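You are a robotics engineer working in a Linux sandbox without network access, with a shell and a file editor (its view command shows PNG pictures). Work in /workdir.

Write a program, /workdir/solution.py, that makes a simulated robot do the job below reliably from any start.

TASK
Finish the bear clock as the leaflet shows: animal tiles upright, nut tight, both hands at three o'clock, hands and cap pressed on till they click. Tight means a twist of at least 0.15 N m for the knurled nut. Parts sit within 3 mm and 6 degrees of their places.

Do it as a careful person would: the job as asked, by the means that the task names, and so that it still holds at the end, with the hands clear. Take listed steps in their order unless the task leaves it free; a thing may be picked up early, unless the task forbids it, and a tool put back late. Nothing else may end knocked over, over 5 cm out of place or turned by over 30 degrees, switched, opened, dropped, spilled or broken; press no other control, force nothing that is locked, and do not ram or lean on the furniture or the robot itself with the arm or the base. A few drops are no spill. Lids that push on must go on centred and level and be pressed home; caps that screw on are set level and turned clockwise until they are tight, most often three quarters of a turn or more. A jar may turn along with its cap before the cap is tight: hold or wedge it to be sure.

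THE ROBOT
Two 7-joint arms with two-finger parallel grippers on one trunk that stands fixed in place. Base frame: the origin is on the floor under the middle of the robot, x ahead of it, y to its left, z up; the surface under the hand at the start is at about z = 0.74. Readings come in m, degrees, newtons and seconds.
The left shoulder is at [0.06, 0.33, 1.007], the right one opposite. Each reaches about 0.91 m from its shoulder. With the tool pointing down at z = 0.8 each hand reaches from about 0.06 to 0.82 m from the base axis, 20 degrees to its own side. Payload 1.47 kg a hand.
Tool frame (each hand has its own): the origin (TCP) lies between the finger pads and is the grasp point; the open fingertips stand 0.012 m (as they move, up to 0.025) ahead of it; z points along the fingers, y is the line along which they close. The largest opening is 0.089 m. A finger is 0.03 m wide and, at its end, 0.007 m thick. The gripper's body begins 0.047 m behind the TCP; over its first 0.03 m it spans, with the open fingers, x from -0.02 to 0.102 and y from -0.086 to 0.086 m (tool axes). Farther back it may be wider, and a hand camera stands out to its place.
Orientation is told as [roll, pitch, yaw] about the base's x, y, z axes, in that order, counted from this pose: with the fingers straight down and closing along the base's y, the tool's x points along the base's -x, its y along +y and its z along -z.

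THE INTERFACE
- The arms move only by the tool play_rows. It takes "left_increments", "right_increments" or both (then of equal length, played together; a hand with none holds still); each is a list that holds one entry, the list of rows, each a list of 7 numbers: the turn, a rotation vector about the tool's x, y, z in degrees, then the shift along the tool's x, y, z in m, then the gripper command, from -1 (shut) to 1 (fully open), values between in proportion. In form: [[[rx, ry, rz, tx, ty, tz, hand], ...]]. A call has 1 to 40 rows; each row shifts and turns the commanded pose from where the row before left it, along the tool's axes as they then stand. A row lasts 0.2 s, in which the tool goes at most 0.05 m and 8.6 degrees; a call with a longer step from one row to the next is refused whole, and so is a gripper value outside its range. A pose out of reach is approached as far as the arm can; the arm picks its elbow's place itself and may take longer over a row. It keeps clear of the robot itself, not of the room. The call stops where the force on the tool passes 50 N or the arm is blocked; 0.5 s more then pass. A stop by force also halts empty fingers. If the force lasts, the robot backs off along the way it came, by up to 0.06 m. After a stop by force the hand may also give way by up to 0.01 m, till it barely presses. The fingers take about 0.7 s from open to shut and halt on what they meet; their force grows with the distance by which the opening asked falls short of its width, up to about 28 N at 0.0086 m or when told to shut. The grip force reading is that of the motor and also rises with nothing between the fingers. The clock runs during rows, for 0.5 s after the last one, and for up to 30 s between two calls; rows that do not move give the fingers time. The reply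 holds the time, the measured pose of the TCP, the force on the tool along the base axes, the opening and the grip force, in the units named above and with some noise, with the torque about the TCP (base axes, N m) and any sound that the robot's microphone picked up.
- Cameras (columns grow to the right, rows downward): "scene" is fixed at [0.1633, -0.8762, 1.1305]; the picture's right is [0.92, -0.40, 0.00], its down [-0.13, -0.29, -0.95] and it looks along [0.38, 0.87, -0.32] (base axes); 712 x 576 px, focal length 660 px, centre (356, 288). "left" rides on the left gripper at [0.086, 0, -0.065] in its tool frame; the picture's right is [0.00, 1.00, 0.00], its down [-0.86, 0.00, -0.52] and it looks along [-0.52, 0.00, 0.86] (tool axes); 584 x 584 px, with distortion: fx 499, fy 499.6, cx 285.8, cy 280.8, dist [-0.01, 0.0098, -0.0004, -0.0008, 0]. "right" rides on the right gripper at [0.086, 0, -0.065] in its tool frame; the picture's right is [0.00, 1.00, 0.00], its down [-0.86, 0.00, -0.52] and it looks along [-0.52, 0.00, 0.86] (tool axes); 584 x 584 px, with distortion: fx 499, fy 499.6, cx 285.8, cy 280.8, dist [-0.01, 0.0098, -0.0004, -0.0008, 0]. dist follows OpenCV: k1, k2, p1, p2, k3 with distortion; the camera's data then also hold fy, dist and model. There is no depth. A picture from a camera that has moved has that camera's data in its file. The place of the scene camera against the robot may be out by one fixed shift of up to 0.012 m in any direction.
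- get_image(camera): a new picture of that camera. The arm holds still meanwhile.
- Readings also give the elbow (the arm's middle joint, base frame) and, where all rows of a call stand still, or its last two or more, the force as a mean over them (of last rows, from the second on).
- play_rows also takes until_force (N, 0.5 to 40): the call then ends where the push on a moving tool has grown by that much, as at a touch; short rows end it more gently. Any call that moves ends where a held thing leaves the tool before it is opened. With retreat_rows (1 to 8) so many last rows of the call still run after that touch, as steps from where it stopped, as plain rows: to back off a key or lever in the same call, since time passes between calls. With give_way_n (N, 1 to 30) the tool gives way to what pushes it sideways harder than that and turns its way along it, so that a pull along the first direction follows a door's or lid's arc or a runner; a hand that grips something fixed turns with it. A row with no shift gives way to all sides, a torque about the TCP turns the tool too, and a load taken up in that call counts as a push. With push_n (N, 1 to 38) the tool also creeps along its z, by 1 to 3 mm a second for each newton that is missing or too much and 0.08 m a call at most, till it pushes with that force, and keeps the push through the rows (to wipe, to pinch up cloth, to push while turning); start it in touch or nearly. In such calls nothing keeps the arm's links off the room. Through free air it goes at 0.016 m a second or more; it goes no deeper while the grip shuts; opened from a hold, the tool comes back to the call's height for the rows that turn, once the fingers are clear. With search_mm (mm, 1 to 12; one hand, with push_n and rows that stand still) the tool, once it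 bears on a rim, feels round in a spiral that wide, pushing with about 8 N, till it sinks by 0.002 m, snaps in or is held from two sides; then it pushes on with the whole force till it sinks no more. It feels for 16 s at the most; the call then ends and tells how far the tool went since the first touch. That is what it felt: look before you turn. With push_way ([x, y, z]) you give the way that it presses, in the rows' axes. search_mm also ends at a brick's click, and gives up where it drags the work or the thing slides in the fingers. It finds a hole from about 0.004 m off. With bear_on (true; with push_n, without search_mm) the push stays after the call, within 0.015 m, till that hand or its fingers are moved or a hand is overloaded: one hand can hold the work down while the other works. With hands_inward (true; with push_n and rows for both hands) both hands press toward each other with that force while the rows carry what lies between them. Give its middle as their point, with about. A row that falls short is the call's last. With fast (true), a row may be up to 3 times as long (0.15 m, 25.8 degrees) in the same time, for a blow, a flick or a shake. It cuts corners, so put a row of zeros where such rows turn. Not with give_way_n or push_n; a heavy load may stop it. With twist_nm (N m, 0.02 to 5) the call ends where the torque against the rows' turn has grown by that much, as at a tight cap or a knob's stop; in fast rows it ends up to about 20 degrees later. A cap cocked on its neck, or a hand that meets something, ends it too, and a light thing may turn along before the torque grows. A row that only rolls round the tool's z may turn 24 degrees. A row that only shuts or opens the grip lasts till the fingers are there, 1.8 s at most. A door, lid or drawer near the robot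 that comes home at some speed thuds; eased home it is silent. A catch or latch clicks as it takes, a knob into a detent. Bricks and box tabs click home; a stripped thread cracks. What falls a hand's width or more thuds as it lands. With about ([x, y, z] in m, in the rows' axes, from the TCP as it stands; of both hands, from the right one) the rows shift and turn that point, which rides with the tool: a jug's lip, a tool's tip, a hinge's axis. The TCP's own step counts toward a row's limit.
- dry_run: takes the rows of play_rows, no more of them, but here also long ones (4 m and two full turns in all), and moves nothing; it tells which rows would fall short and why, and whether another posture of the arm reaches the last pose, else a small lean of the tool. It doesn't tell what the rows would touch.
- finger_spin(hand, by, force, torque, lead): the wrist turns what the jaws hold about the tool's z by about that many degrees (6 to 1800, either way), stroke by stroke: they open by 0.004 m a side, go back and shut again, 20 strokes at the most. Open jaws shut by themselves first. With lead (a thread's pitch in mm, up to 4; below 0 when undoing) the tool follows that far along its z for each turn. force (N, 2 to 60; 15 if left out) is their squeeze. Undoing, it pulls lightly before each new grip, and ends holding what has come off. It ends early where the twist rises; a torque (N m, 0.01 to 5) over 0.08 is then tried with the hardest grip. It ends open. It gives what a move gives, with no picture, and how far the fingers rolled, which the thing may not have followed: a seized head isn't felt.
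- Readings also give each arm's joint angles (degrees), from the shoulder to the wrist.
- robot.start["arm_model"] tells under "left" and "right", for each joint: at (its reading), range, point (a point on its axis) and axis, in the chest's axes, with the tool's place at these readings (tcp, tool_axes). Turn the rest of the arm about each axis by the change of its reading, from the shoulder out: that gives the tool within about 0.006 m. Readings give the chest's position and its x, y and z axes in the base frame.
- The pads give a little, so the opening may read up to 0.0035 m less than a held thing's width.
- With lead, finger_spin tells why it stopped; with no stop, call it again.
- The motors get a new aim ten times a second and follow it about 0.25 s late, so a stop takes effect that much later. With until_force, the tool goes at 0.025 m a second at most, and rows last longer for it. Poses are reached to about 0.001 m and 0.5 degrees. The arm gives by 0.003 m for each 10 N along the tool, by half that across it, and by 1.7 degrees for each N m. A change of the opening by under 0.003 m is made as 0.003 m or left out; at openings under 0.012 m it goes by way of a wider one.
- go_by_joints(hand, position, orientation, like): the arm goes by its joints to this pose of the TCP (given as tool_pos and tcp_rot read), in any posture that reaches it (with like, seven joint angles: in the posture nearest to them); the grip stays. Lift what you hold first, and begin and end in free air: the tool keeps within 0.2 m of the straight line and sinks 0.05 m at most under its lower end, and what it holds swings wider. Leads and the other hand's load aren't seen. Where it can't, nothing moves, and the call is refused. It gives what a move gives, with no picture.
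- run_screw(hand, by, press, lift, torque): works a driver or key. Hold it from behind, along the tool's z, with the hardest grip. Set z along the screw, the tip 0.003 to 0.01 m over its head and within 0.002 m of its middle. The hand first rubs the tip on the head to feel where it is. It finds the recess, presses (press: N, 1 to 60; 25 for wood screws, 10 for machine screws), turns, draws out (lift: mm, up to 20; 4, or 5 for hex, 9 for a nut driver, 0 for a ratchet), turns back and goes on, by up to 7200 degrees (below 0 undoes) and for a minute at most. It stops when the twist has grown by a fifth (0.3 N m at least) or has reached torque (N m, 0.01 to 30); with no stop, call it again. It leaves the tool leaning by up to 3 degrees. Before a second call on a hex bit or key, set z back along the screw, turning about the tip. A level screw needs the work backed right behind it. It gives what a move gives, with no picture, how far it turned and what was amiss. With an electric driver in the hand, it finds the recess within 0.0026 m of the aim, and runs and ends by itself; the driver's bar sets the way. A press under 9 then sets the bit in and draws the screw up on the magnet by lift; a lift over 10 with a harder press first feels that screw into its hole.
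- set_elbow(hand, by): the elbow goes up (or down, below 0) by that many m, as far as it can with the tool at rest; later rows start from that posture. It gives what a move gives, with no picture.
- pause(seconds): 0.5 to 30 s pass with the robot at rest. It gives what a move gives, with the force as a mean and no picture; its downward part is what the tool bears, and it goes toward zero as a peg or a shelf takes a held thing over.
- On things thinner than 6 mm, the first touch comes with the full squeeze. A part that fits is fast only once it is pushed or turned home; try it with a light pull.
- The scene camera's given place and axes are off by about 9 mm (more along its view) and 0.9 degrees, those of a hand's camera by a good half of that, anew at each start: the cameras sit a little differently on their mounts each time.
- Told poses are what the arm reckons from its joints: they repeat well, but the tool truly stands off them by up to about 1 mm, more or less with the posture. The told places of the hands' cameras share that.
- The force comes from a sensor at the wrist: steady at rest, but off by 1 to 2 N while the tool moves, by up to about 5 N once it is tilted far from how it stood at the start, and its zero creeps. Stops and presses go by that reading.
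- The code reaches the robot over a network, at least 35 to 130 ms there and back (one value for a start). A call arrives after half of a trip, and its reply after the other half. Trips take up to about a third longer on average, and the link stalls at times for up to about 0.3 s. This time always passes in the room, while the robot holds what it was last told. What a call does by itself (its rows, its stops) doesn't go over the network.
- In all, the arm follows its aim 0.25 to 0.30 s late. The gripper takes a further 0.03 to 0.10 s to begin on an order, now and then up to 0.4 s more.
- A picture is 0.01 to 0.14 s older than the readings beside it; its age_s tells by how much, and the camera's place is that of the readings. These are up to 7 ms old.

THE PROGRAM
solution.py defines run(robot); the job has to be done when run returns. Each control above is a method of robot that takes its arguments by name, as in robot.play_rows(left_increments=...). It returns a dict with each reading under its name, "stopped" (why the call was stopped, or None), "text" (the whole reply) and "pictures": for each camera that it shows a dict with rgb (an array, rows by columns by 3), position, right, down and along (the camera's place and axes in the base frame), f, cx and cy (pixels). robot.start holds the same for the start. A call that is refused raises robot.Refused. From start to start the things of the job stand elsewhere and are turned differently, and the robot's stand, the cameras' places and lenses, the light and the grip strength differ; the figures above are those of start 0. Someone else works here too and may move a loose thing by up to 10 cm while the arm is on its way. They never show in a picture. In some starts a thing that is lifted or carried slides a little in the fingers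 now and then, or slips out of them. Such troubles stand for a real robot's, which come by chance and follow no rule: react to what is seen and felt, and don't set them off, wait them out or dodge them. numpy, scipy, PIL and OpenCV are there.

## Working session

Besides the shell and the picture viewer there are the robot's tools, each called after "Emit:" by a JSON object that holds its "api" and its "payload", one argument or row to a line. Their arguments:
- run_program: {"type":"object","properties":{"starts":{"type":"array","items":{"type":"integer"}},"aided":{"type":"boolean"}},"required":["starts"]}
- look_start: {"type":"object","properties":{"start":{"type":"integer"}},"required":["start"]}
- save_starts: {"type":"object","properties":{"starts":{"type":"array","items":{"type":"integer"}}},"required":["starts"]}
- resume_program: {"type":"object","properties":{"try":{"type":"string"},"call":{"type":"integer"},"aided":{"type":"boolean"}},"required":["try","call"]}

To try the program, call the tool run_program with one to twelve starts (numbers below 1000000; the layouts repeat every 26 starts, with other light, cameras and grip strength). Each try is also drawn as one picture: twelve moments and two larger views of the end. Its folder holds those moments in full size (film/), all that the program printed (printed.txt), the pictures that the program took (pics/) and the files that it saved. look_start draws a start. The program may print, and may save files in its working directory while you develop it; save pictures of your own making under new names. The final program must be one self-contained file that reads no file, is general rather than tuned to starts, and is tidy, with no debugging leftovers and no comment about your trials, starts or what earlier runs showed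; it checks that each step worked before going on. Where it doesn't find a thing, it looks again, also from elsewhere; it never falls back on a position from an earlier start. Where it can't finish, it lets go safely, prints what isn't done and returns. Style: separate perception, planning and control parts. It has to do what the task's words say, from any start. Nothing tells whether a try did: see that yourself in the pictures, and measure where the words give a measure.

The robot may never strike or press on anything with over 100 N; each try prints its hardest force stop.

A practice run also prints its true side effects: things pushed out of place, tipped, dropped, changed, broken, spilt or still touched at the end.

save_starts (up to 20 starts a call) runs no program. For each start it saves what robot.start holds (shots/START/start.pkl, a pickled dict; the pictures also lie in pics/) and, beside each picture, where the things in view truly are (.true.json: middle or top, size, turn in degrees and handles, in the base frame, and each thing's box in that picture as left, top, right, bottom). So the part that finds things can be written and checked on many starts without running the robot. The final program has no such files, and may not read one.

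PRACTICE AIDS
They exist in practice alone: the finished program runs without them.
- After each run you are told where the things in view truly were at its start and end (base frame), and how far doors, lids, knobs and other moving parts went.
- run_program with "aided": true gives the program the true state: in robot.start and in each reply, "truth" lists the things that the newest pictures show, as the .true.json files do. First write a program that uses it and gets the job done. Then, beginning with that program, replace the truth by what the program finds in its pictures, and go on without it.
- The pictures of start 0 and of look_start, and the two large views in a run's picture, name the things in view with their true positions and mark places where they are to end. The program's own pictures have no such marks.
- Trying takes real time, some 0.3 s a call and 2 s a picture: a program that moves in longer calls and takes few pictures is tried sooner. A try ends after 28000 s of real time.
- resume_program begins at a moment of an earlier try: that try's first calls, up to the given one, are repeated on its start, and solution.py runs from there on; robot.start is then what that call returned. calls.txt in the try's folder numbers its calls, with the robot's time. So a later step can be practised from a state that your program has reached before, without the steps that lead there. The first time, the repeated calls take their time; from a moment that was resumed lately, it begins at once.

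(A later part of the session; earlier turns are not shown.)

Emit:
{"api": "run_program", "payload": {
  "starts": [2010,2011,2012,2013,2014,2015,2016,2017,2018,2019,2020,2021]
}}

```text
start 2010: the program ran to its end; ended at 841 s after 434 calls; force stops 0; side effects: none; picture: runs/044_start2010/film.png
truly, at the start (base frame, m): cow hour tile middle [0.617, 0.229, 0.747], turned 36.0 degrees; flower tile middle [0.512, -0.056, 0.747], turned -139.0 degrees; flower tile middle [0.469, 0.285, 0.747], turned -106.0 degrees; hen hour tile middle [0.658, -0.252, 0.747], turned -16.0 degrees; flower tile middle [0.713, 0.236, 0.747], turned 2.0 degrees; piglet hour tile middle [0.576, -0.14, 0.747], turned -96.0 degrees; flower tile middle [0.667, 0.33, 0.747], turned -116.0 degrees; flower tile middle [0.69, -0.191, 0.747], turned -96.0 degrees; panda hour tile middle [0.73, 0.294, 0.747], turned -147.0 degrees; flower tile middle [0.764, -0.175, 0.747], turned 180.0 degrees; flower tile middle [0.84, 0.364, 0.747], turned -161.0 degrees; flower tile middle [0.913, -0.227, 0.747], turned 78.0 degrees; rosette middle [0.698, 0.464, 0.744], turned -33.0 degrees; knurled nut middle [0.783, 0.278, 0.746], turned -153.0 degrees; short clock hand middle [0.705, -0.385, 0.745], turned -3.0 degrees; long clock hand middle [0.739, -0.273, 0.745], turned -149.0 degrees
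truly, at the end (base frame, m): cow hour tile middle [0.683, -0.046, 0.772], turned -90.0 degrees; flower tile middle [0.631, -0.032, 0.772], turned -180.0 degrees; flower tile middle [0.592, 0.112, 0.772], turned -90.0 degrees; hen hour tile middle [0.787, 0.06, 0.772], turned -90.0 degrees; flower tile middle [0.631, 0.15, 0.772], turned 0.0 degrees; piglet hour tile middle [0.578, 0.059, 0.772], turned -90.0 degrees; flower tile middle [0.593, 0.007, 0.772], turned 180.0 degrees; flower tile middle [0.735, -0.032, 0.772], turned -90.0 degrees; panda hour tile middle [0.683, 0.164, 0.772], turned -90.0 degrees; flower tile middle [0.774, 0.006, 0.772], turned 89.0 degrees; flower tile middle [0.736, 0.15, 0.772], turned -180.0 degrees; flower tile middle [0.774, 0.112, 0.772], turned 90.0 degrees; rosette middle [0.682, 0.058, 0.774], turned -90.0 degrees; knurled nut middle [0.683, 0.059, 0.785], turned 158.0 degrees; short clock hand middle [0.683, 0.038, 0.797], turned -90.0 degrees; long clock hand middle [0.716, 0.059, 0.808], turned -90.0 degrees
short hand: it slipped out of the fingers
long hand: it does not sit in its place
The clock is finished.

start 2011: the program ran to its end; ended at 668 s after 338 calls; force stops 0; side effects: none; picture: runs/044_start2011/film.png
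truly, at the start (base frame, m): cow hour tile middle [0.549, 0.156, 0.747], turned 105.0 degrees; flower tile middle [0.469, -0.22, 0.747], turned -103.0 degrees; flower tile middle [0.411, 0.179, 0.747], turned 43.0 degrees; hen hour tile middle [0.565, -0.278, 0.747], turned 29.0 degrees; flower tile middle [0.637, 0.131, 0.747], turned -86.0 degrees; piglet hour tile middle [0.57, -0.223, 0.747], turned -28.0 degrees; flower tile middle [0.463, 0.094, 0.747], turned -173.0 degrees; flower tile middle [0.638, -0.26, 0.747], turned -111.0 degrees; panda hour tile middle [0.658, 0.195, 0.747], turned 104.0 degrees; flower tile middle [0.743, -0.253, 0.747], turned -26.0 degrees; flower tile middle [0.686, 0.136, 0.747], turned -22.0 degrees; flower tile middle [0.727, -0.308, 0.747], turned -125.0 degrees; rosette middle [0.6, 0.275, 0.744], turned -63.0 degrees; knurled nut middle [0.58, 0.351, 0.746], turned -13.0 degrees; short clock hand middle [0.616, -0.408, 0.745], turned -147.0 degrees; long clock hand middle [0.722, -0.383, 0.745], turned -48.0 degrees
truly, at the end (base frame, m): cow hour tile middle [0.633, -0.147, 0.772], turned -91.0 degrees; flower tile middle [0.58, -0.133, 0.772], turned -90.0 degrees; flower tile middle [0.541, 0.012, 0.772], turned 0.0 degrees; hen hour tile middle [0.738, -0.042, 0.772], turned -90.0 degrees; flower tile middle [0.58, 0.049, 0.772], turned -90.0 degrees; piglet hour tile middle [0.527, -0.042, 0.772], turned -90.0 degrees; flower tile middle [0.542, -0.095, 0.772], turned -180.0 degrees; flower tile middle [0.685, -0.132, 0.772], turned -90.0 degrees; panda hour tile middle [0.633, 0.063, 0.772], turned -90.0 degrees; flower tile middle [0.723, -0.094, 0.772], turned 0.0 degrees; flower tile middle [0.685, 0.049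, 0.772], turned 0.0 degrees; flower tile middle [0.724, 0.011, 0.772], turned -90.0 degrees; rosette middle [0.632, -0.042, 0.774], turned -90.0 degrees; knurled nut middle [0.633, -0.042, 0.785], turned -86.0 degrees; short clock hand middle [0.633, -0.063, 0.797], turned -89.0 degrees; long clock hand middle [0.666, -0.042, 0.808], turned -91.0 degrees
blue flower tile: it has slid in the fingers
blue flower tile: it no longer lies as it did
blue flower tile: it no longer lies as it did
The clock is finished.

start 2012: the program ran to its end; ended at 595 s after 303 calls; force stops 0; side effects: none; picture: runs/044_start2012/film.png
truly, at the start (base frame, m): cow hour tile middle [0.447, 0.192, 0.747], turned 107.0 degrees; flower tile middle [0.555, -0.22, 0.747], turned 75.0 degrees; flower tile middle [0.574, 0.231, 0.747], turned -125.0 degrees; hen hour tile middle [0.438, -0.215, 0.747], turned -32.0 degrees; flower tile middle [0.666, 0.275, 0.747], turned 73.0 degrees; piglet hour tile middle [0.612, -0.135, 0.747], turned -31.0 degrees; flower tile middle [0.588, 0.382, 0.747], turned 170.0 degrees; flower tile middle [0.649, -0.193, 0.747], turned -49.0 degrees; panda hour tile middle [0.862, 0.26, 0.747], turned 43.0 degrees; flower tile middle [0.757, -0.132, 0.747], turned -70.0 degrees; flower tile middle [0.8, 0.327, 0.747], turned -16.0 degrees; flower tile middle [0.717, -0.21, 0.747], turned 39.0 degrees; rosette middle [0.443, 0.289, 0.744], turned 29.0 degrees; knurled nut middle [0.748, 0.534, 0.746], turned -163.0 degrees; short clock hand middle [0.584, -0.323, 0.745], turned -122.0 degrees; long clock hand middle [0.748, -0.349, 0.745], turned 177.0 degrees
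truly, at the end (base frame, m): cow hour tile middle [0.633, -0.047, 0.772], turned -89.0 degrees; flower tile middle [0.58, -0.033, 0.772], turned 90.0 degrees; flower tile middle [0.543, 0.11, 0.772], turned 180.0 degrees; hen hour tile middle [0.738, 0.058, 0.772], turned -90.0 degrees; flower tile middle [0.581, 0.149, 0.772], turned 90.0 degrees; piglet hour tile middle [0.528, 0.058, 0.772], turned -90.0 degrees; flower tile middle [0.724, 0.111, 0.772], turned -179.0 degrees; flower tile middle [0.686, -0.032, 0.772], turned 0.0 degrees; panda hour tile middle [0.633, 0.163, 0.772], turned -90.0 degrees; flower tile middle [0.724, 0.006, 0.772], turned -90.0 degrees; flower tile middle [0.685, 0.149, 0.772], turned 0.0 degrees; flower tile middle [0.543, 0.005, 0.772], turned 90.0 degrees; rosette middle [0.633, 0.057, 0.774], turned 0.0 degrees; knurled nut middle [0.633, 0.058, 0.785], turned 125.0 degrees; short clock hand middle [0.633, 0.037, 0.797], turned -90.0 degrees; long clock hand middle [0.666, 0.058, 0.808], turned -91.0 degrees
The clock is finished.

start 2013: the program ran to its end; ended at 708 s after 331 calls; force stops 0; side effects: none; picture: runs/044_start2013/film.png
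truly, at the start (base frame, m): cow hour tile middle [0.471, 0.229, 0.747], turned -100.0 degrees; flower tile middle [0.521, -0.174, 0.747], turned 103.0 degrees; flower tile middle [0.437, 0.307, 0.747], turned 100.0 degrees; hen hour tile middle [0.527, -0.259, 0.747], turned -179.0 degrees; flower tile middle [0.634, 0.238, 0.747], turned -95.0 degrees; piglet hour tile middle [0.557, -0.12, 0.747], turned -56.0 degrees; flower tile middle [0.616, 0.378, 0.747], turned 71.0 degrees; flower tile middle [0.633, -0.179, 0.747], turned 13.0 degrees; panda hour tile middle [0.687, 0.26, 0.747], turned -8.0 degrees; flower tile middle [0.64, -0.128, 0.747], turned -109.0 degrees; flower tile middle [0.609, 0.302, 0.747], turned -63.0 degrees; flower tile middle [0.724, -0.202, 0.747], turned -98.0 degrees; rosette middle [0.544, 0.383, 0.744], turned 5.0 degrees; short clock hand middle [0.528, -0.366, 0.745], turned 151.0 degrees; long clock hand middle [0.706, -0.306, 0.745], turned -103.0 degrees; centre cap middle [0.639, 0.443, 0.746], turned 91.0 degrees
truly, at the end (base frame, m): cow hour tile middle [0.583, -0.047, 0.772], turned -90.0 degrees; flower tile middle [0.531, -0.033, 0.772], turned 90.0 degrees; flower tile middle [0.492, 0.111, 0.772], turned 90.0 degrees; hen hour tile middle [0.688, 0.058, 0.772], turned -90.0 degrees; flower tile middle [0.53, 0.149, 0.772], turned -90.0 degrees; piglet hour tile middle [0.478, 0.058, 0.772], turned -90.0 degrees; flower tile middle [0.674, 0.111, 0.772], turned 90.0 degrees; flower tile middle [0.636, -0.033, 0.772], turned 0.0 degrees; panda hour tile middle [0.583, 0.163, 0.772], turned -90.0 degrees; flower tile middle [0.674, 0.005, 0.772], turned -90.0 degrees; flower tile middle [0.636, 0.15, 0.772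], turned -90.0 degrees; flower tile middle [0.492, 0.005, 0.772], turned -90.0 degrees; rosette middle [0.584, 0.058, 0.774], turned -45.0 degrees; knurled nut middle [0.583, 0.058, 0.785], turned -178.0 degrees; short clock hand middle [0.583, 0.037, 0.797], turned -90.0 degrees; long clock hand middle [0.616, 0.058, 0.808], turned -90.0 degrees
The clock is finished.

start 2014: the program ran to its end; ended at 609 s after 301 calls; force stops 0; side effects: none; picture: runs/044_start2014/film.png
truly, at the start (base frame, m): cow hour tile middle [0.577, 0.252, 0.747], turned 148.0 degrees; flower tile middle [0.464, -0.093, 0.747], turned -64.0 degrees; flower tile middle [0.414, 0.23, 0.747], turned 56.0 degrees; hen hour tile middle [0.555, -0.116, 0.747], turned -84.0 degrees; flower tile middle [0.741, 0.228, 0.747], turned 96.0 degrees; piglet hour tile middle [0.607, -0.155, 0.747], turned 27.0 degrees; flower tile middle [0.517, 0.397, 0.747], turned -89.0 degrees; flower tile middle [0.625, -0.228, 0.747], turned -69.0 degrees; panda hour tile middle [0.632, 0.264, 0.747], turned -109.0 degrees; flower tile middle [0.691, -0.137, 0.747], turned 59.0 degrees; flower tile middle [0.732, 0.295, 0.747], turned 1.0 degrees; flower tile middle [0.756, -0.231, 0.747], turned -80.0 degrees; rosette middle [0.894, 0.362, 0.744], turned 95.0 degrees; knurled nut middle [0.606, 0.508, 0.746], turned -71.0 degrees; short clock hand middle [0.556, -0.209, 0.745], turned 11.0 degrees; long clock hand middle [0.601, -0.407, 0.745], turned -158.0 degrees
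truly, at the end (base frame, m): cow hour tile middle [0.633, -0.047, 0.772], turned -90.0 degrees; flower tile middle [0.58, -0.032, 0.772], turned -90.0 degrees; flower tile middle [0.542, 0.111, 0.772], turned 90.0 degrees; hen hour tile middle [0.738, 0.058, 0.772], turned -90.0 degrees; flower tile middle [0.581, 0.149, 0.772], turned 90.0 degrees; piglet hour tile middle [0.528, 0.058, 0.772], turned -90.0 degrees; flower tile middle [0.724, 0.111, 0.772], turned -90.0 degrees; flower tile middle [0.685, -0.032, 0.772], turned -91.0 degrees; panda hour tile middle [0.633, 0.163, 0.772], turned -90.0 degrees; flower tile middle [0.723, 0.006, 0.772], turned 90.0 degrees; flower tile middle [0.685, 0.149, 0.772], turned 0.0 degrees; flower tile middle [0.541, 0.006, 0.772], turned -90.0 degrees; rosette middle [0.633, 0.058, 0.774], turned 45.0 degrees; knurled nut middle [0.632, 0.058, 0.785], turned -145.0 degrees; short clock hand middle [0.632, 0.037, 0.797], turned -92.0 degrees; long clock hand middle [0.665, 0.058, 0.808], turned -91.0 degrees
The clock is finished.

start 2015: the program ran to its end; ended at 644 s after 324 calls; force stops 0; side effects: none; picture: runs/044_start2015/film.png
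truly, at the start (base frame, m): cow hour tile middle [0.598, 0.085, 0.747], turned 148.0 degrees; flower tile middle [0.554, -0.258, 0.747], turned 89.0 degrees; flower tile middle [0.508, 0.138, 0.747], turned -44.0 degrees; hen hour tile middle [0.616, -0.321, 0.747], turned -57.0 degrees; flower tile middle [0.725, 0.077, 0.747], turned -83.0 degrees; piglet hour tile middle [0.761, -0.276, 0.747], turned -97.0 degrees; flower tile middle [0.598, 0.186, 0.747], turned -142.0 degrees; flower tile middle [0.553, -0.394, 0.747], turned -108.0 degrees; panda hour tile middle [0.672, 0.143, 0.747], turned -96.0 degrees; flower tile middle [0.814, -0.267, 0.747], turned 117.0 degrees; flower tile middle [0.703, 0.234, 0.747], turned -158.0 degrees; flower tile middle [0.789, -0.373, 0.747], turned -104.0 degrees; rosette middle [0.509, 0.259, 0.744], turned -154.0 degrees; knurled nut middle [0.692, 0.366, 0.746], turned 87.0 degrees; short clock hand middle [0.705, -0.375, 0.745], turned -155.0 degrees; long clock hand middle [0.634, -0.447, 0.745], turned 136.0 degrees
truly, at the end (base frame, m): cow hour tile middle [0.682, -0.197, 0.772], turned -89.0 degrees; flower tile middle [0.63, -0.183, 0.772], turned 90.0 degrees; flower tile middle [0.592, -0.04, 0.772], turned -90.0 degrees; hen hour tile middle [0.788, -0.092, 0.772], turned -90.0 degrees; flower tile middle [0.63, -0.001, 0.772], turned -90.0 degrees; piglet hour tile middle [0.578, -0.091, 0.772], turned -90.0 degrees; flower tile middle [0.774, -0.039, 0.772], turned -180.0 degrees; flower tile middle [0.735, -0.183, 0.772], turned -90.0 degrees; panda hour tile middle [0.683, 0.013, 0.772], turned -90.0 degrees; flower tile middle [0.774, -0.145, 0.772], turned 90.0 degrees; flower tile middle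 [0.735, -0.001, 0.772], turned 180.0 degrees; flower tile middle [0.592, -0.144, 0.772], turned -90.0 degrees; rosette middle [0.682, -0.092, 0.774], turned -180.0 degrees; knurled nut middle [0.683, -0.092, 0.785], turned -22.0 degrees; short clock hand middle [0.683, -0.113, 0.797], turned -90.0 degrees; long clock hand middle [0.716, -0.091, 0.808], turned -89.0 degrees
The clock is finished.

start 2016: the program ran to its end; ended at 660 s after 325 calls; force stops 0; side effects: none; picture: runs/044_start2016/film.png
truly, at the start (base frame, m): cow hour tile middle [0.482, 0.13, 0.747], turned -75.0 degrees; flower tile middle [0.439, -0.08, 0.747], turned -41.0 degrees; flower tile middle [0.453, 0.24, 0.747], turned -63.0 degrees; hen hour tile middle [0.484, -0.255, 0.747], turned -160.0 degrees; flower tile middle [0.568, 0.161, 0.747], turned 151.0 degrees; piglet hour tile middle [0.544, -0.231, 0.747], turned -80.0 degrees; flower tile middle [0.613, 0.25, 0.747], turned 168.0 degrees; flower tile middle [0.634, -0.276, 0.747], turned -68.0 degrees; panda hour tile middle [0.639, 0.154, 0.747], turned -161.0 degrees; flower tile middle [0.686, -0.212, 0.747], turned -22.0 degrees; flower tile middle [0.725, 0.149, 0.747], turned -88.0 degrees; flower tile middle [0.747, -0.3, 0.747], turned 179.0 degrees; rosette middle [0.628, 0.401, 0.744], turned 8.0 degrees; knurled nut middle [0.703, 0.283, 0.746], turned -33.0 degrees; short clock hand middle [0.489, -0.39, 0.745], turned -71.0 degrees; long clock hand middle [0.562, -0.384, 0.745], turned 127.0 degrees
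truly, at the end (base frame, m): cow hour tile middle [0.633, -0.146, 0.772], turned -90.0 degrees; flower tile middle [0.581, -0.132, 0.772], turned -90.0 degrees; flower tile middle [0.542, 0.011, 0.772], turned -90.0 degrees; hen hour tile middle [0.738, -0.041, 0.772], turned -90.0 degrees; flower tile middle [0.581, 0.05, 0.772], turned -180.0 degrees; piglet hour tile middle [0.529, -0.041, 0.772], turned -90.0 degrees; flower tile middle [0.724, 0.011, 0.772], turned 90.0 degrees; flower tile middle [0.686, -0.132, 0.772], turned -90.0 degrees; panda hour tile middle [0.634, 0.064, 0.772], turned -90.0 degrees; flower tile middle [0.724, -0.094, 0.772], turned 0.0 degrees; flower tile middle [0.686, 0.051, 0.772], turned -90.0 degrees; flower tile middle [0.543, -0.093, 0.772], turned 179.0 degrees; rosette middle [0.633, -0.04, 0.774], turned -45.0 degrees; knurled nut middle [0.633, -0.041, 0.785], turned -85.0 degrees; short clock hand middle [0.633, -0.062, 0.797], turned -90.0 degrees; long clock hand middle [0.666, -0.04, 0.808], turned -89.0 degrees
green flower tile: the fingers closed to 0 mm
The clock is finished.

start 2017: the program ran to its end; ended at 581 s after 286 calls; force stops 0; side effects: none; picture: runs/044_start2017/film.png
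truly, at the start (base frame, m): cow hour tile middle [0.425, 0.147, 0.747], turned -59.0 degrees; flower tile middle [0.457, -0.091, 0.747], turned -119.0 degrees; flower tile middle [0.431, 0.277, 0.747], turned -176.0 degrees; hen hour tile middle [0.465, -0.157, 0.747], turned 149.0 degrees; flower tile middle [0.641, 0.296, 0.747], turned -108.0 degrees; piglet hour tile middle [0.749, -0.117, 0.747], turned -94.0 degrees; flower tile middle [0.559, 0.325, 0.747], turned -98.0 degrees; flower tile middle [0.567, -0.154, 0.747], turned -107.0 degrees; panda hour tile middle [0.567, 0.261, 0.747], turned -17.0 degrees; flower tile middle [0.69, -0.159, 0.747], turned -38.0 degrees; flower tile middle [0.769, 0.239, 0.747], turned -112.0 degrees; flower tile middle [0.764, -0.286, 0.747], turned 115.0 degrees; rosette middle [0.752, 0.482, 0.744], turned -21.0 degrees; knurled nut middle [0.597, 0.441, 0.746], turned -85.0 degrees; short clock hand middle [0.529, -0.263, 0.745], turned 58.0 degrees; long clock hand middle [0.711, -0.288, 0.745], turned 9.0 degrees
truly, at the end (base frame, m): cow hour tile middle [0.633, -0.046, 0.772], turned -91.0 degrees; flower tile middle [0.58, -0.033, 0.772], turned -90.0 degrees; flower tile middle [0.542, 0.111, 0.772], turned -180.0 degrees; hen hour tile middle [0.738, 0.059, 0.772], turned -90.0 degrees; flower tile middle [0.581, 0.15, 0.772], turned -90.0 degrees; piglet hour tile middle [0.527, 0.059, 0.772], turned -90.0 degrees; flower tile middle [0.542, 0.006, 0.772], turned -90.0 degrees; flower tile middle [0.686, -0.032, 0.772], turned -90.0 degrees; panda hour tile middle [0.634, 0.164, 0.772], turned -90.0 degrees; flower tile middle [0.724, 0.006, 0.772], turned 0.0 degrees; flower tile middle [0.685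, 0.15, 0.772], turned -90.0 degrees; flower tile middle [0.724, 0.112, 0.772], turned -180.0 degrees; rosette middle [0.633, 0.058, 0.774], turned -45.0 degrees; knurled nut middle [0.633, 0.059, 0.785], turned -142.0 degrees; short clock hand middle [0.633, 0.038, 0.797], turned -90.0 degrees; long clock hand middle [0.666, 0.059, 0.808], turned -90.0 degrees
The clock is finished.

start 2018: the program ran to its end; ended at 594 s after 307 calls; force stops 0; side effects: none; picture: runs/044_start2018/film.png
truly, at the start (base frame, m): cow hour tile middle [0.41, 0.136, 0.747], turned -144.0 degrees; flower tile middle [0.346, -0.056, 0.747], turned -129.0 degrees; flower tile middle [0.517, 0.39, 0.747], turned -166.0 degrees; hen hour tile middle [0.485, -0.132, 0.747], turned -32.0 degrees; flower tile middle [0.484, 0.249, 0.747], turned 28.0 degrees; piglet hour tile middle [0.635, -0.21, 0.747], turned 180.0 degrees; flower tile middle [0.584, 0.275, 0.747], turned -80.0 degrees; flower tile middle [0.582, -0.149, 0.747], turned 30.0 degrees; panda hour tile middle [0.641, 0.295, 0.747], turned -126.0 degrees; flower tile middle [0.687, -0.153, 0.747], turned 89.0 degrees; flower tile middle [0.73, 0.225, 0.747], turned 92.0 degrees; flower tile middle [0.789, -0.199, 0.747], turned -71.0 degrees; rosette middle [0.407, 0.29, 0.744], turned 85.0 degrees; knurled nut middle [0.631, 0.465, 0.746], turned -120.0 degrees; short clock hand middle [0.547, -0.424, 0.745], turned 4.0 degrees; long clock hand middle [0.719, -0.275, 0.745], turned 76.0 degrees
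truly, at the end (base frame, m): cow hour tile middle [0.583, -0.047, 0.772], turned -90.0 degrees; flower tile middle [0.492, 0.111, 0.772], turned -180.0 degrees; hen hour tile middle [0.688, 0.058, 0.772], turned -90.0 degrees; flower tile middle [0.531, 0.149, 0.772], turned 0.0 degrees; piglet hour tile middle [0.478, 0.058, 0.772], turned -89.0 degrees; flower tile middle [0.492, 0.005, 0.772], turned -90.0 degrees; flower tile middle [0.636, -0.033, 0.772], turned 0.0 degrees; panda hour tile middle [0.583, 0.163, 0.772], turned -90.0 degrees; flower tile middle [0.674, 0.006, 0.772], turned 90.0 degrees; flower tile middle [0.636, 0.149, 0.772], turned 90.0 degrees; flower tile middle [0.675, 0.11, 0.772], turned 0.0 degrees; rosette middle [0.583, 0.057, 0.774], turned 45.0 degrees; knurled nut middle [0.583, 0.058, 0.785], turned -178.0 degrees; short clock hand middle [0.583, 0.037, 0.797], turned -90.0 degrees; long clock hand middle [0.616, 0.058, 0.808], turned -91.0 degrees; centre cap middle [0.583, 0.058, 0.819], turned -112.0 degrees
The clock is finished.

start 2019: the program ran to its end; ended at 672 s after 345 calls; force stops 0; side effects: none; picture: runs/044_start2019/film.png
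truly, at the start (base frame, m): cow hour tile middle [0.523, 0.169, 0.747], turned 8.0 degrees; flower tile middle [0.503, -0.248, 0.747], turned -93.0 degrees; flower tile middle [0.429, 0.241, 0.747], turned -159.0 degrees; hen hour tile middle [0.566, -0.368, 0.747], turned -111.0 degrees; flower tile middle [0.574, 0.132, 0.747], turned -95.0 degrees; piglet hour tile middle [0.642, -0.223, 0.747], turned -96.0 degrees; flower tile middle [0.565, 0.225, 0.747], turned 127.0 degrees; flower tile middle [0.667, -0.283, 0.747], turned -68.0 degrees; panda hour tile middle [0.623, 0.206, 0.747], turned -144.0 degrees; flower tile middle [0.784, -0.265, 0.747], turned -85.0 degrees; flower tile middle [0.711, 0.181, 0.747], turned -66.0 degrees; flower tile middle [0.888, -0.252, 0.747], turned 118.0 degrees; rosette middle [0.789, 0.401, 0.744], turned -162.0 degrees; knurled nut middle [0.559, 0.284, 0.746], turned 35.0 degrees; short clock hand middle [0.515, -0.466, 0.745], turned -172.0 degrees; long clock hand middle [0.691, -0.455, 0.745], turned 157.0 degrees
truly, at the end (base frame, m): cow hour tile middle [0.633, -0.146, 0.772], turned -90.0 degrees; flower tile middle [0.581, -0.132, 0.772], turned -90.0 degrees; flower tile middle [0.542, 0.012, 0.772], turned 180.0 degrees; hen hour tile middle [0.738, -0.042, 0.772], turned -90.0 degrees; flower tile middle [0.58, 0.05, 0.772], turned -90.0 degrees; piglet hour tile middle [0.528, -0.042, 0.772], turned -90.0 degrees; flower tile middle [0.543, -0.093, 0.772], turned 90.0 degrees; flower tile middle [0.685, -0.131, 0.772], turned -90.0 degrees; panda hour tile middle [0.633, 0.063, 0.772], turned -90.0 degrees; flower tile middle [0.725, -0.094, 0.772], turned -90.0 degrees; flower tile middle [0.685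, 0.05, 0.772], turned -90.0 degrees; flower tile middle [0.724, 0.011, 0.772], turned 180.0 degrees; rosette middle [0.633, -0.041, 0.774], turned 180.0 degrees; knurled nut middle [0.633, -0.041, 0.785], turned -27.0 degrees; short clock hand middle [0.633, -0.062, 0.797], turned -90.0 degrees; long clock hand middle [0.666, -0.041, 0.808], turned -89.0 degrees
The clock is finished.

start 2020: the program ran to its end; ended at 625 s after 320 calls; force stops 0; side effects: none; picture: runs/044_start2020/film.png
truly, at the start (base frame, m): cow hour tile middle [0.4, 0.1, 0.747], turned 111.0 degrees; flower tile middle [0.449, -0.105, 0.747], turned -132.0 degrees; flower tile middle [0.534, 0.232, 0.747], turned -71.0 degrees; hen hour tile middle [0.423, -0.297, 0.747], turned -122.0 degrees; flower tile middle [0.684, 0.143, 0.747], turned -75.0 degrees; piglet hour tile middle [0.591, -0.235, 0.747], turned -61.0 degrees; flower tile middle [0.622, 0.136, 0.747], turned -38.0 degrees; flower tile middle [0.662, -0.281, 0.747], turned -8.0 degrees; panda hour tile middle [0.754, 0.132, 0.747], turned 74.0 degrees; flower tile middle [0.655, -0.221, 0.747], turned -11.0 degrees; flower tile middle [0.722, 0.245, 0.747], turned 79.0 degrees; flower tile middle [0.758, -0.26, 0.747], turned -33.0 degrees; rosette middle [0.794, 0.356, 0.744], turned 145.0 degrees; knurled nut middle [0.65, 0.335, 0.746], turned 26.0 degrees; short clock hand middle [0.597, -0.33, 0.745], turned -78.0 degrees; long clock hand middle [0.633, -0.421, 0.745], turned 114.0 degrees
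truly, at the end (base frame, m): cow hour tile middle [0.633, -0.147, 0.772], turned -90.0 degrees; flower tile middle [0.581, -0.133, 0.772], turned -90.0 degrees; flower tile middle [0.542, 0.011, 0.772], turned -90.0 degrees; hen hour tile middle [0.737, -0.042, 0.772], turned -90.0 degrees; flower tile middle [0.58, 0.049, 0.772], turned -90.0 degrees; piglet hour tile middle [0.528, -0.041, 0.772], turned -90.0 degrees; flower tile middle [0.541, -0.094, 0.772], turned -90.0 degrees; flower tile middle [0.686, -0.132, 0.772], turned 0.0 degrees; panda hour tile middle [0.633, 0.063, 0.772], turned -90.0 degrees; flower tile middle [0.724, -0.094, 0.772], turned 0.0 degrees; flower tile middle [0.686, 0.049, 0.772], turned 90.0 degrees; flower tile middle [0.724, 0.011, 0.772], turned 0.0 degrees; rosette middle [0.633, -0.042, 0.774], turned 45.0 degrees; knurled nut middle [0.633, -0.042, 0.785], turned -31.0 degrees; short clock hand middle [0.633, -0.063, 0.797], turned -90.0 degrees; long clock hand middle [0.666, -0.042, 0.808], turned -91.0 degrees
rosette: it no longer lies as it did
rosette: it no longer lies as it did
The clock is finished.

start 2021: the program ran to its end; ended at 54 s after 34 calls; force stops 0; side effects: none; picture: runs/044_start2021/film.png
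truly, at the start (base frame, m): cow hour tile middle [0.651, 0.107, 0.747], turned -174.0 degrees; flower tile middle [0.545, -0.283, 0.747], turned -45.0 degrees; flower tile middle [0.603, 0.096, 0.747], turned -99.0 degrees; hen hour tile middle [0.535, -0.36, 0.747], turned 50.0 degrees; flower tile middle [0.787, 0.176, 0.747], turned -92.0 degrees; piglet hour tile middle [0.693, -0.276, 0.747], turned 101.0 degrees; flower tile middle [0.571, 0.156, 0.747], turned -72.0 degrees; flower tile middle [0.638, -0.349, 0.747], turned 86.0 degrees; panda hour tile middle [0.718, 0.176, 0.747], turned -139.0 degrees; flower tile middle [0.771, -0.266, 0.747], turned -49.0 degrees; flower tile middle [0.91, 0.206, 0.747], turned -148.0 degrees; flower tile middle [0.845, -0.332, 0.747], turned -68.0 degrees; rosette middle [0.506, 0.201, 0.744], turned -64.0 degrees; knurled nut middle [0.712, 0.325, 0.746], turned -134.0 degrees; short clock hand middle [0.481, -0.429, 0.745], turned -10.0 degrees; long clock hand middle [0.666, -0.477, 0.745], turned -40.0 degrees
truly, at the end (base frame, m): cow hour tile middle [0.651, 0.107, 0.747], turned -174.0 degrees; flower tile middle [0.545, -0.283, 0.747], turned -45.0 degrees; flower tile middle [0.603, 0.096, 0.747], turned -99.0 degrees; hen hour tile middle [0.535, -0.36, 0.747], turned 50.0 degrees; flower tile middle [0.787, 0.176, 0.747], turned -92.0 degrees; piglet hour tile middle [0.693, -0.276, 0.747], turned 101.0 degrees; flower tile middle [0.571, 0.156, 0.747], turned -72.0 degrees; flower tile middle [0.638, -0.349, 0.747], turned 86.0 degrees; panda hour tile middle [0.718, 0.176, 0.747], turned -139.0 degrees; flower tile middle [0.771, -0.266, 0.747], turned -49.0 degrees; flower tile middle [0.91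, 0.206, 0.747], turned -148.0 degrees; flower tile middle [0.845, -0.332, 0.747], turned -68.0 degrees; rosette middle [0.506, 0.201, 0.744], turned -64.0 degrees; knurled nut middle [0.712, 0.325, 0.746], turned -134.0 degrees; short clock hand middle [0.481, -0.429, 0.745], turned -10.0 degrees; long clock hand middle [0.666, -0.477, 0.745], turned -40.0 degrees
Stopped: the left camera did not find the clock
Not done: rosette, knurled nut, panda tile, cow tile, hen tile, piglet tile, pink flower tile, yellow flower tile, blue flower tile, green flower tile, pink flower tile, yellow flower tile, blue flower tile, green flower tile, short hand, long hand, cap
```

```bash
cd /workdir && cat runs/044_start2021/calls.txt | tr '\n' ';'; ls runs/044_start2021/pics; cat dev/pv.py; python dev/pv.py runs/044_start2021 0 16 4 0.6; grep -n "def spot_clock" -A48 dev/src/20_perception.py; grep -n "def fit_clock" -A45 dev/src/20_perception.py; grep -n "^def calibrate" -A30 dev/src/20_perception.py
```

```text
1 0.9 s go_by_joints;2 2.5 s go_by_joints;3 4.5 s go_by_joints;4 5.8 s go_by_joints;5 9.3 s go_by_joints;6 9.3 s get_image;7 12.6 s go_by_joints;8 12.7 s get_image;9 16.0 s go_by_joints;10 16.1 s get_image;11 19.3 s go_by_joints;12 19.4 s get_image;13 22.7 s go_by_joints;14 22.7 s get_image;15 25.0 s go_by_joints;16 25.1 s get_image;17 27.9 s go_by_joints;18 27.9 s get_image;19 29.8 s go_by_joints;20 33.4 s go_by_joints;21 33.4 s get_image;22 36.9 s go_by_joints;23 36.9 s get_image;24 40.4 s go_by_joints;25 40.5 s get_image;26 43.9 s go_by_joints;27 44.0 s get_image;28 46.1 s go_by_joints;29 46.2 s get_image;30 49.8 s go_by_joints;31 49.9 s get_image;32 52.3 s go_by_joints;33 52.3 s get_image;34 53.8 s play_rows;000_left.json
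000_left.png
000_right.json
000_right.png
000_scene.json
000_scene.png
007_right.json
007_right.png
010_right.json
010_right.png
012_right.json
012_right.png
015_right.json
015_right.png
017_right.json
017_right.png
020_right.json
020_right.png
022_right.json
022_right.png
026_left.json
026_left.png
028_left.json
028_left.png
031_left.json
031_left.png
033_left.json
033_left.png
036_left.json
036_left.png
038_left.json
038_left.png
041_left.json
041_left.png
import sys,glob,cv2,numpy as np,re
run=sys.argv[1]; a,n=int(sys.argv[2]),int(sys.argv[3]); cols=int(sys.argv[4]); sc=float(sys.argv[5])
calls=[l.split() for l in open(run+'/calls.txt')]; gi=[int(c[0]) for c in calls if c[-1]=='get_image']
fs=[f for f in sorted(glob.glob(run+'/pics/*.png')) if not f.split('/')[-1].startswith('000')]
assert len(fs)==len(gi),(len(fs),len(gi))
ims=[]
for c,f in [(c,f) for c,f in zip(gi,fs) if c>=a][:n]:
    im=cv2.resize(cv2.imread(f),None,fx=sc,fy=sc,interpolation=cv2.INTER_AREA); cv2.putText(im,f'#{c} {f.split("/")[-1][:-4]}',(4,18),0,.6,(0,255,255),2); ims.append(im)
while len(ims)%cols: ims.append(ims[0]*0)
cv2.imwrite('out/a.png',np.vstack([np.hstack(ims[i:i+cols]) for i in range(0,len(ims),cols)]))
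128:def spot_clock(view):
129-    """Rough pose of the clock from its wooden ring and pale dial, or None. Its 12 is the far numeral."""
130-    cell = 0.002
131-    xy = grid(np.arange(0.25, 1.05, cell), np.arange(-0.45, 0.45, cell))
132-    points = at_height(xy, TABLE_Z + CLOCK_HEIGHT)
133-    tint = chroma(log_colour(view.colours_at(points)))
134-    seen = view.sees(points)
135-    tint -= np.median(tint[seen & (np.linalg.norm(tint, axis=-1) < 0.25)], 0)
136-    wood = (((tint[..., 0] > 0.12) & (tint[..., 1] < -0.10)) * 2.0 - 1) * seen
137-    radius = np.linalg.norm(grid(*[np.arange(-75, 76) * cell] * 2), axis=-1)
138-    pattern = np.select([radius < DIAL_RADIUS, radius < CLOCK_RADIUS, radius < 0.15], [-1.0, 1.0, -1.0])
139-    score = cv2.filter2D(wood, -1, pattern / np.abs(pattern).sum(), borderType=cv2.BORDER_CONSTANT)
140-    if score.max() < 0.5:
141-        return None
142-    centre = points[np.unravel_index(score.argmax(), score.shape)]
143-    poses = [flat_pose(*centre, yaw) for yaw in np.arange(-15, 15, 0.5)]
144-    ink = at_height((NUMERALS[:, None] + circle(0.0025, 8)).reshape(-1, 2), 0)
145-    return min(poses, key=lambda pose: log_colour(view.colours_at(apply(pose, ink))).mean())
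146-
147-
148-def match_numerals(view, pose, blockers):
149-    """The centre of the ink of each numeral that is wholly in sight."""
150-    patch = grid(*[np.arange(-0.0125, 0.0126, 0.0003)] * 2).reshape(-1, 2)
151-    patch = patch[np.linalg.norm(patch, axis=1) < 0.0125]
152-    rim = np.linalg.norm(patch, axis=1) > 0.0115
153-    basis = at_height(patch, 1.0)
154-    points, pixels = [], []
155-    for centre in at_height(NUMERALS, DIAL_HEIGHT):
156-        area = apply(pose, centre + at_height(patch, 0))
157-        if not view.sees(area[rim][::8], blockers, border=1).all():
158-            continue
159-        grey = view.colours_at(area).mean(1)
160-        paper = grey > 0.85 * np.percentile(grey, 70)
161-        grey = grey / (basis @ np.linalg.lstsq(basis[paper], grey[paper], rcond=None)[0])
162-        ink = np.clip(0.85 - grey, 0, None)
163-        if grey[rim].min() > 0.75 and ink.mean() > 0.01:
164-            points += [centre] * 2
165-            pixels += [view.project(ink @ area / ink.sum())] * 2
166-    count = len(points)
167-    return Matches(np.reshape(points, (-1, 3)), np.tile(np.eye(2), (count // 2, 1)), np.reshape(pixels, (-1, 2)),
168-                   np.full(count, 12.0))
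169-
170-
171-def clock_contour():
172-    square = np.array([(1, -1), (1, 1), (-1, 1), (-1, -1)]) * POCKET_HALF
173-    pockets = [flat_contour(pocket_centre(hour) + square, 0, 24) for hour in range(12)]
174-    return joined(flat_contour(circle(DIAL_RADIUS, 360), DIAL_HEIGHT, 120), *pockets)
175-
176-
180:def fit_clock(view, guess, blockers, rough=False):
181-    """The clock's exact pose in this view, or None. `rough` allows for a poor guess and camera pose."""
182-    scale = view.pixels_per_metre(guess[:3, 3]) * MM
183-
184-    def match(pose, reach):
185-        edges = match_edges(view, CLOCK_CONTOUR, pose, reach, blockers)
186-        return Matches(*map(np.concatenate, zip(edges, match_numerals(view, pose, blockers))))
187-
188-    if rough:
189-        guess, _ = align(view, guess, lambda pose, reach: match_edges(
190-            view, selected(CLOCK_CONTOUR, slice(120)), pose, reach, blockers),
191-            (8, 8, 4, 0.3, 0.3, 1), (10 * scale, 5 * scale))
192-        pose, quality = align(view, guess, match, (4, 4, 5, 1, 1, 2), (4 * scale, 2 * scale, 3, 2, 1.5))
193-    else:
194-        pose, quality = align(view, guess, match, (1.5, 1.5, 0.7, 0.1, 0.1, 0.3), (2 * scale, 3, 1.5))
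195-    return pose if quality > (0.45 if rough else 0.68) else None
196-
197-
198-def calibrate(shots):
199-    """How the camera sits on its mount, and the clock's pose, from (told camera pose, clock in the camera) pairs."""
200-    probe = at_height(circle(0.1, 4), 0)
201-
202-    def unpack(x):
203-        return nudge(x[:6]), flat_pose(x[6], x[7], x[8], np.degrees(x[9]))
204-
205-    def misfit(x):
206-        mount, clock = unpack(x)
207-        errors = [apply(told @ mount @ seen, probe) - apply(clock, probe) for told, seen in shots]
208-        priors = [x[:3] / 0.005, x[3:6] / 0.01, [(x[8] - TABLE_Z - CLOCK_HEIGHT) / 0.0003]]
209-        return np.concatenate([np.ravel(errors) / 0.0004, *priors])
210-
211-    first = shots[0][0] @ shots[0][1]
212-    result = least_squares(misfit, np.r_[np.zeros(6), first[:3, 3], np.radians(yaw_of(first))], x_scale=1e-3)
213-    return (*unpack(result.x), float(np.abs(result.fun[:-7]).max() * 0.0004))
214-
215-
216-# ---- The leaflet ----------------------------------------------------------------------
217-
218-def find_leaflet(views, clock):
219-    """The leaflet's pose from the line on the table where its bright, warm paper begins, or None."""
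220-    cell, band = 0.002, 3
221-    ahead, aside = np.arange(0.06, 0.34, cell), np.arange(-0.38, 0.38, cell)
222-    table = apply(clock, at_height(grid(ahead, aside), -CLOCK_HEIGHT))
223-    blockers = [Box(clock, (-0.135, -0.135, -CLOCK_HEIGHT), (0.135, 0.135, 0.002))]
224-    total, count = np.zeros((2, *table.shape[:2]), np.float32)
225-    for view in views:
198:def calibrate(shots):
199-    """How the camera sits on its mount, and the clock's pose, from (told camera pose, clock in the camera) pairs."""
200-    probe = at_height(circle(0.1, 4), 0)
201-
202-    def unpack(x):
203-        return nudge(x[:6]), flat_pose(x[6], x[7], x[8], np.degrees(x[9]))
204-
205-    def misfit(x):
206-        mount, clock = unpack(x)
207-        errors = [apply(told @ mount @ seen, probe) - apply(clock, probe) for told, seen in shots]
208-        priors = [x[:3] / 0.005, x[3:6] / 0.01, [(x[8] - TABLE_Z - CLOCK_HEIGHT) / 0.0003]]
209-        return np.concatenate([np.ravel(errors) / 0.0004, *priors])
210-
211-    first = shots[0][0] @ shots[0][1]
212-    result = least_squares(misfit, np.r_[np.zeros(6), first[:3, 3], np.radians(yaw_of(first))], x_scale=1e-3)
213-    return (*unpack(result.x), float(np.abs(result.fun[:-7]).max() * 0.0004))
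214-
215-
216-# ---- The leaflet ----------------------------------------------------------------------
217-
218-def find_leaflet(views, clock):
219-    """The leaflet's pose from the line on the table where its bright, warm paper begins, or None."""
220-    cell, band = 0.002, 3
221-    ahead, aside = np.arange(0.06, 0.34, cell), np.arange(-0.38, 0.38, cell)
222-    table = apply(clock, at_height(grid(ahead, aside), -CLOCK_HEIGHT))
223-    blockers = [Box(clock, (-0.135, -0.135, -CLOCK_HEIGHT), (0.135, 0.135, 0.002))]
224-    total, count = np.zeros((2, *table.shape[:2]), np.float32)
225-    for view in views:
226-        paper = cv2.blur(log_colour(view.colours_at(table)) @ np.float32([1.5, 0.5, -1]), (3, 3))
227-        seen = view.sees(table, blockers)
228-        seen &= np.roll(seen, band, 0) & np.roll(seen, -band, 0)
```

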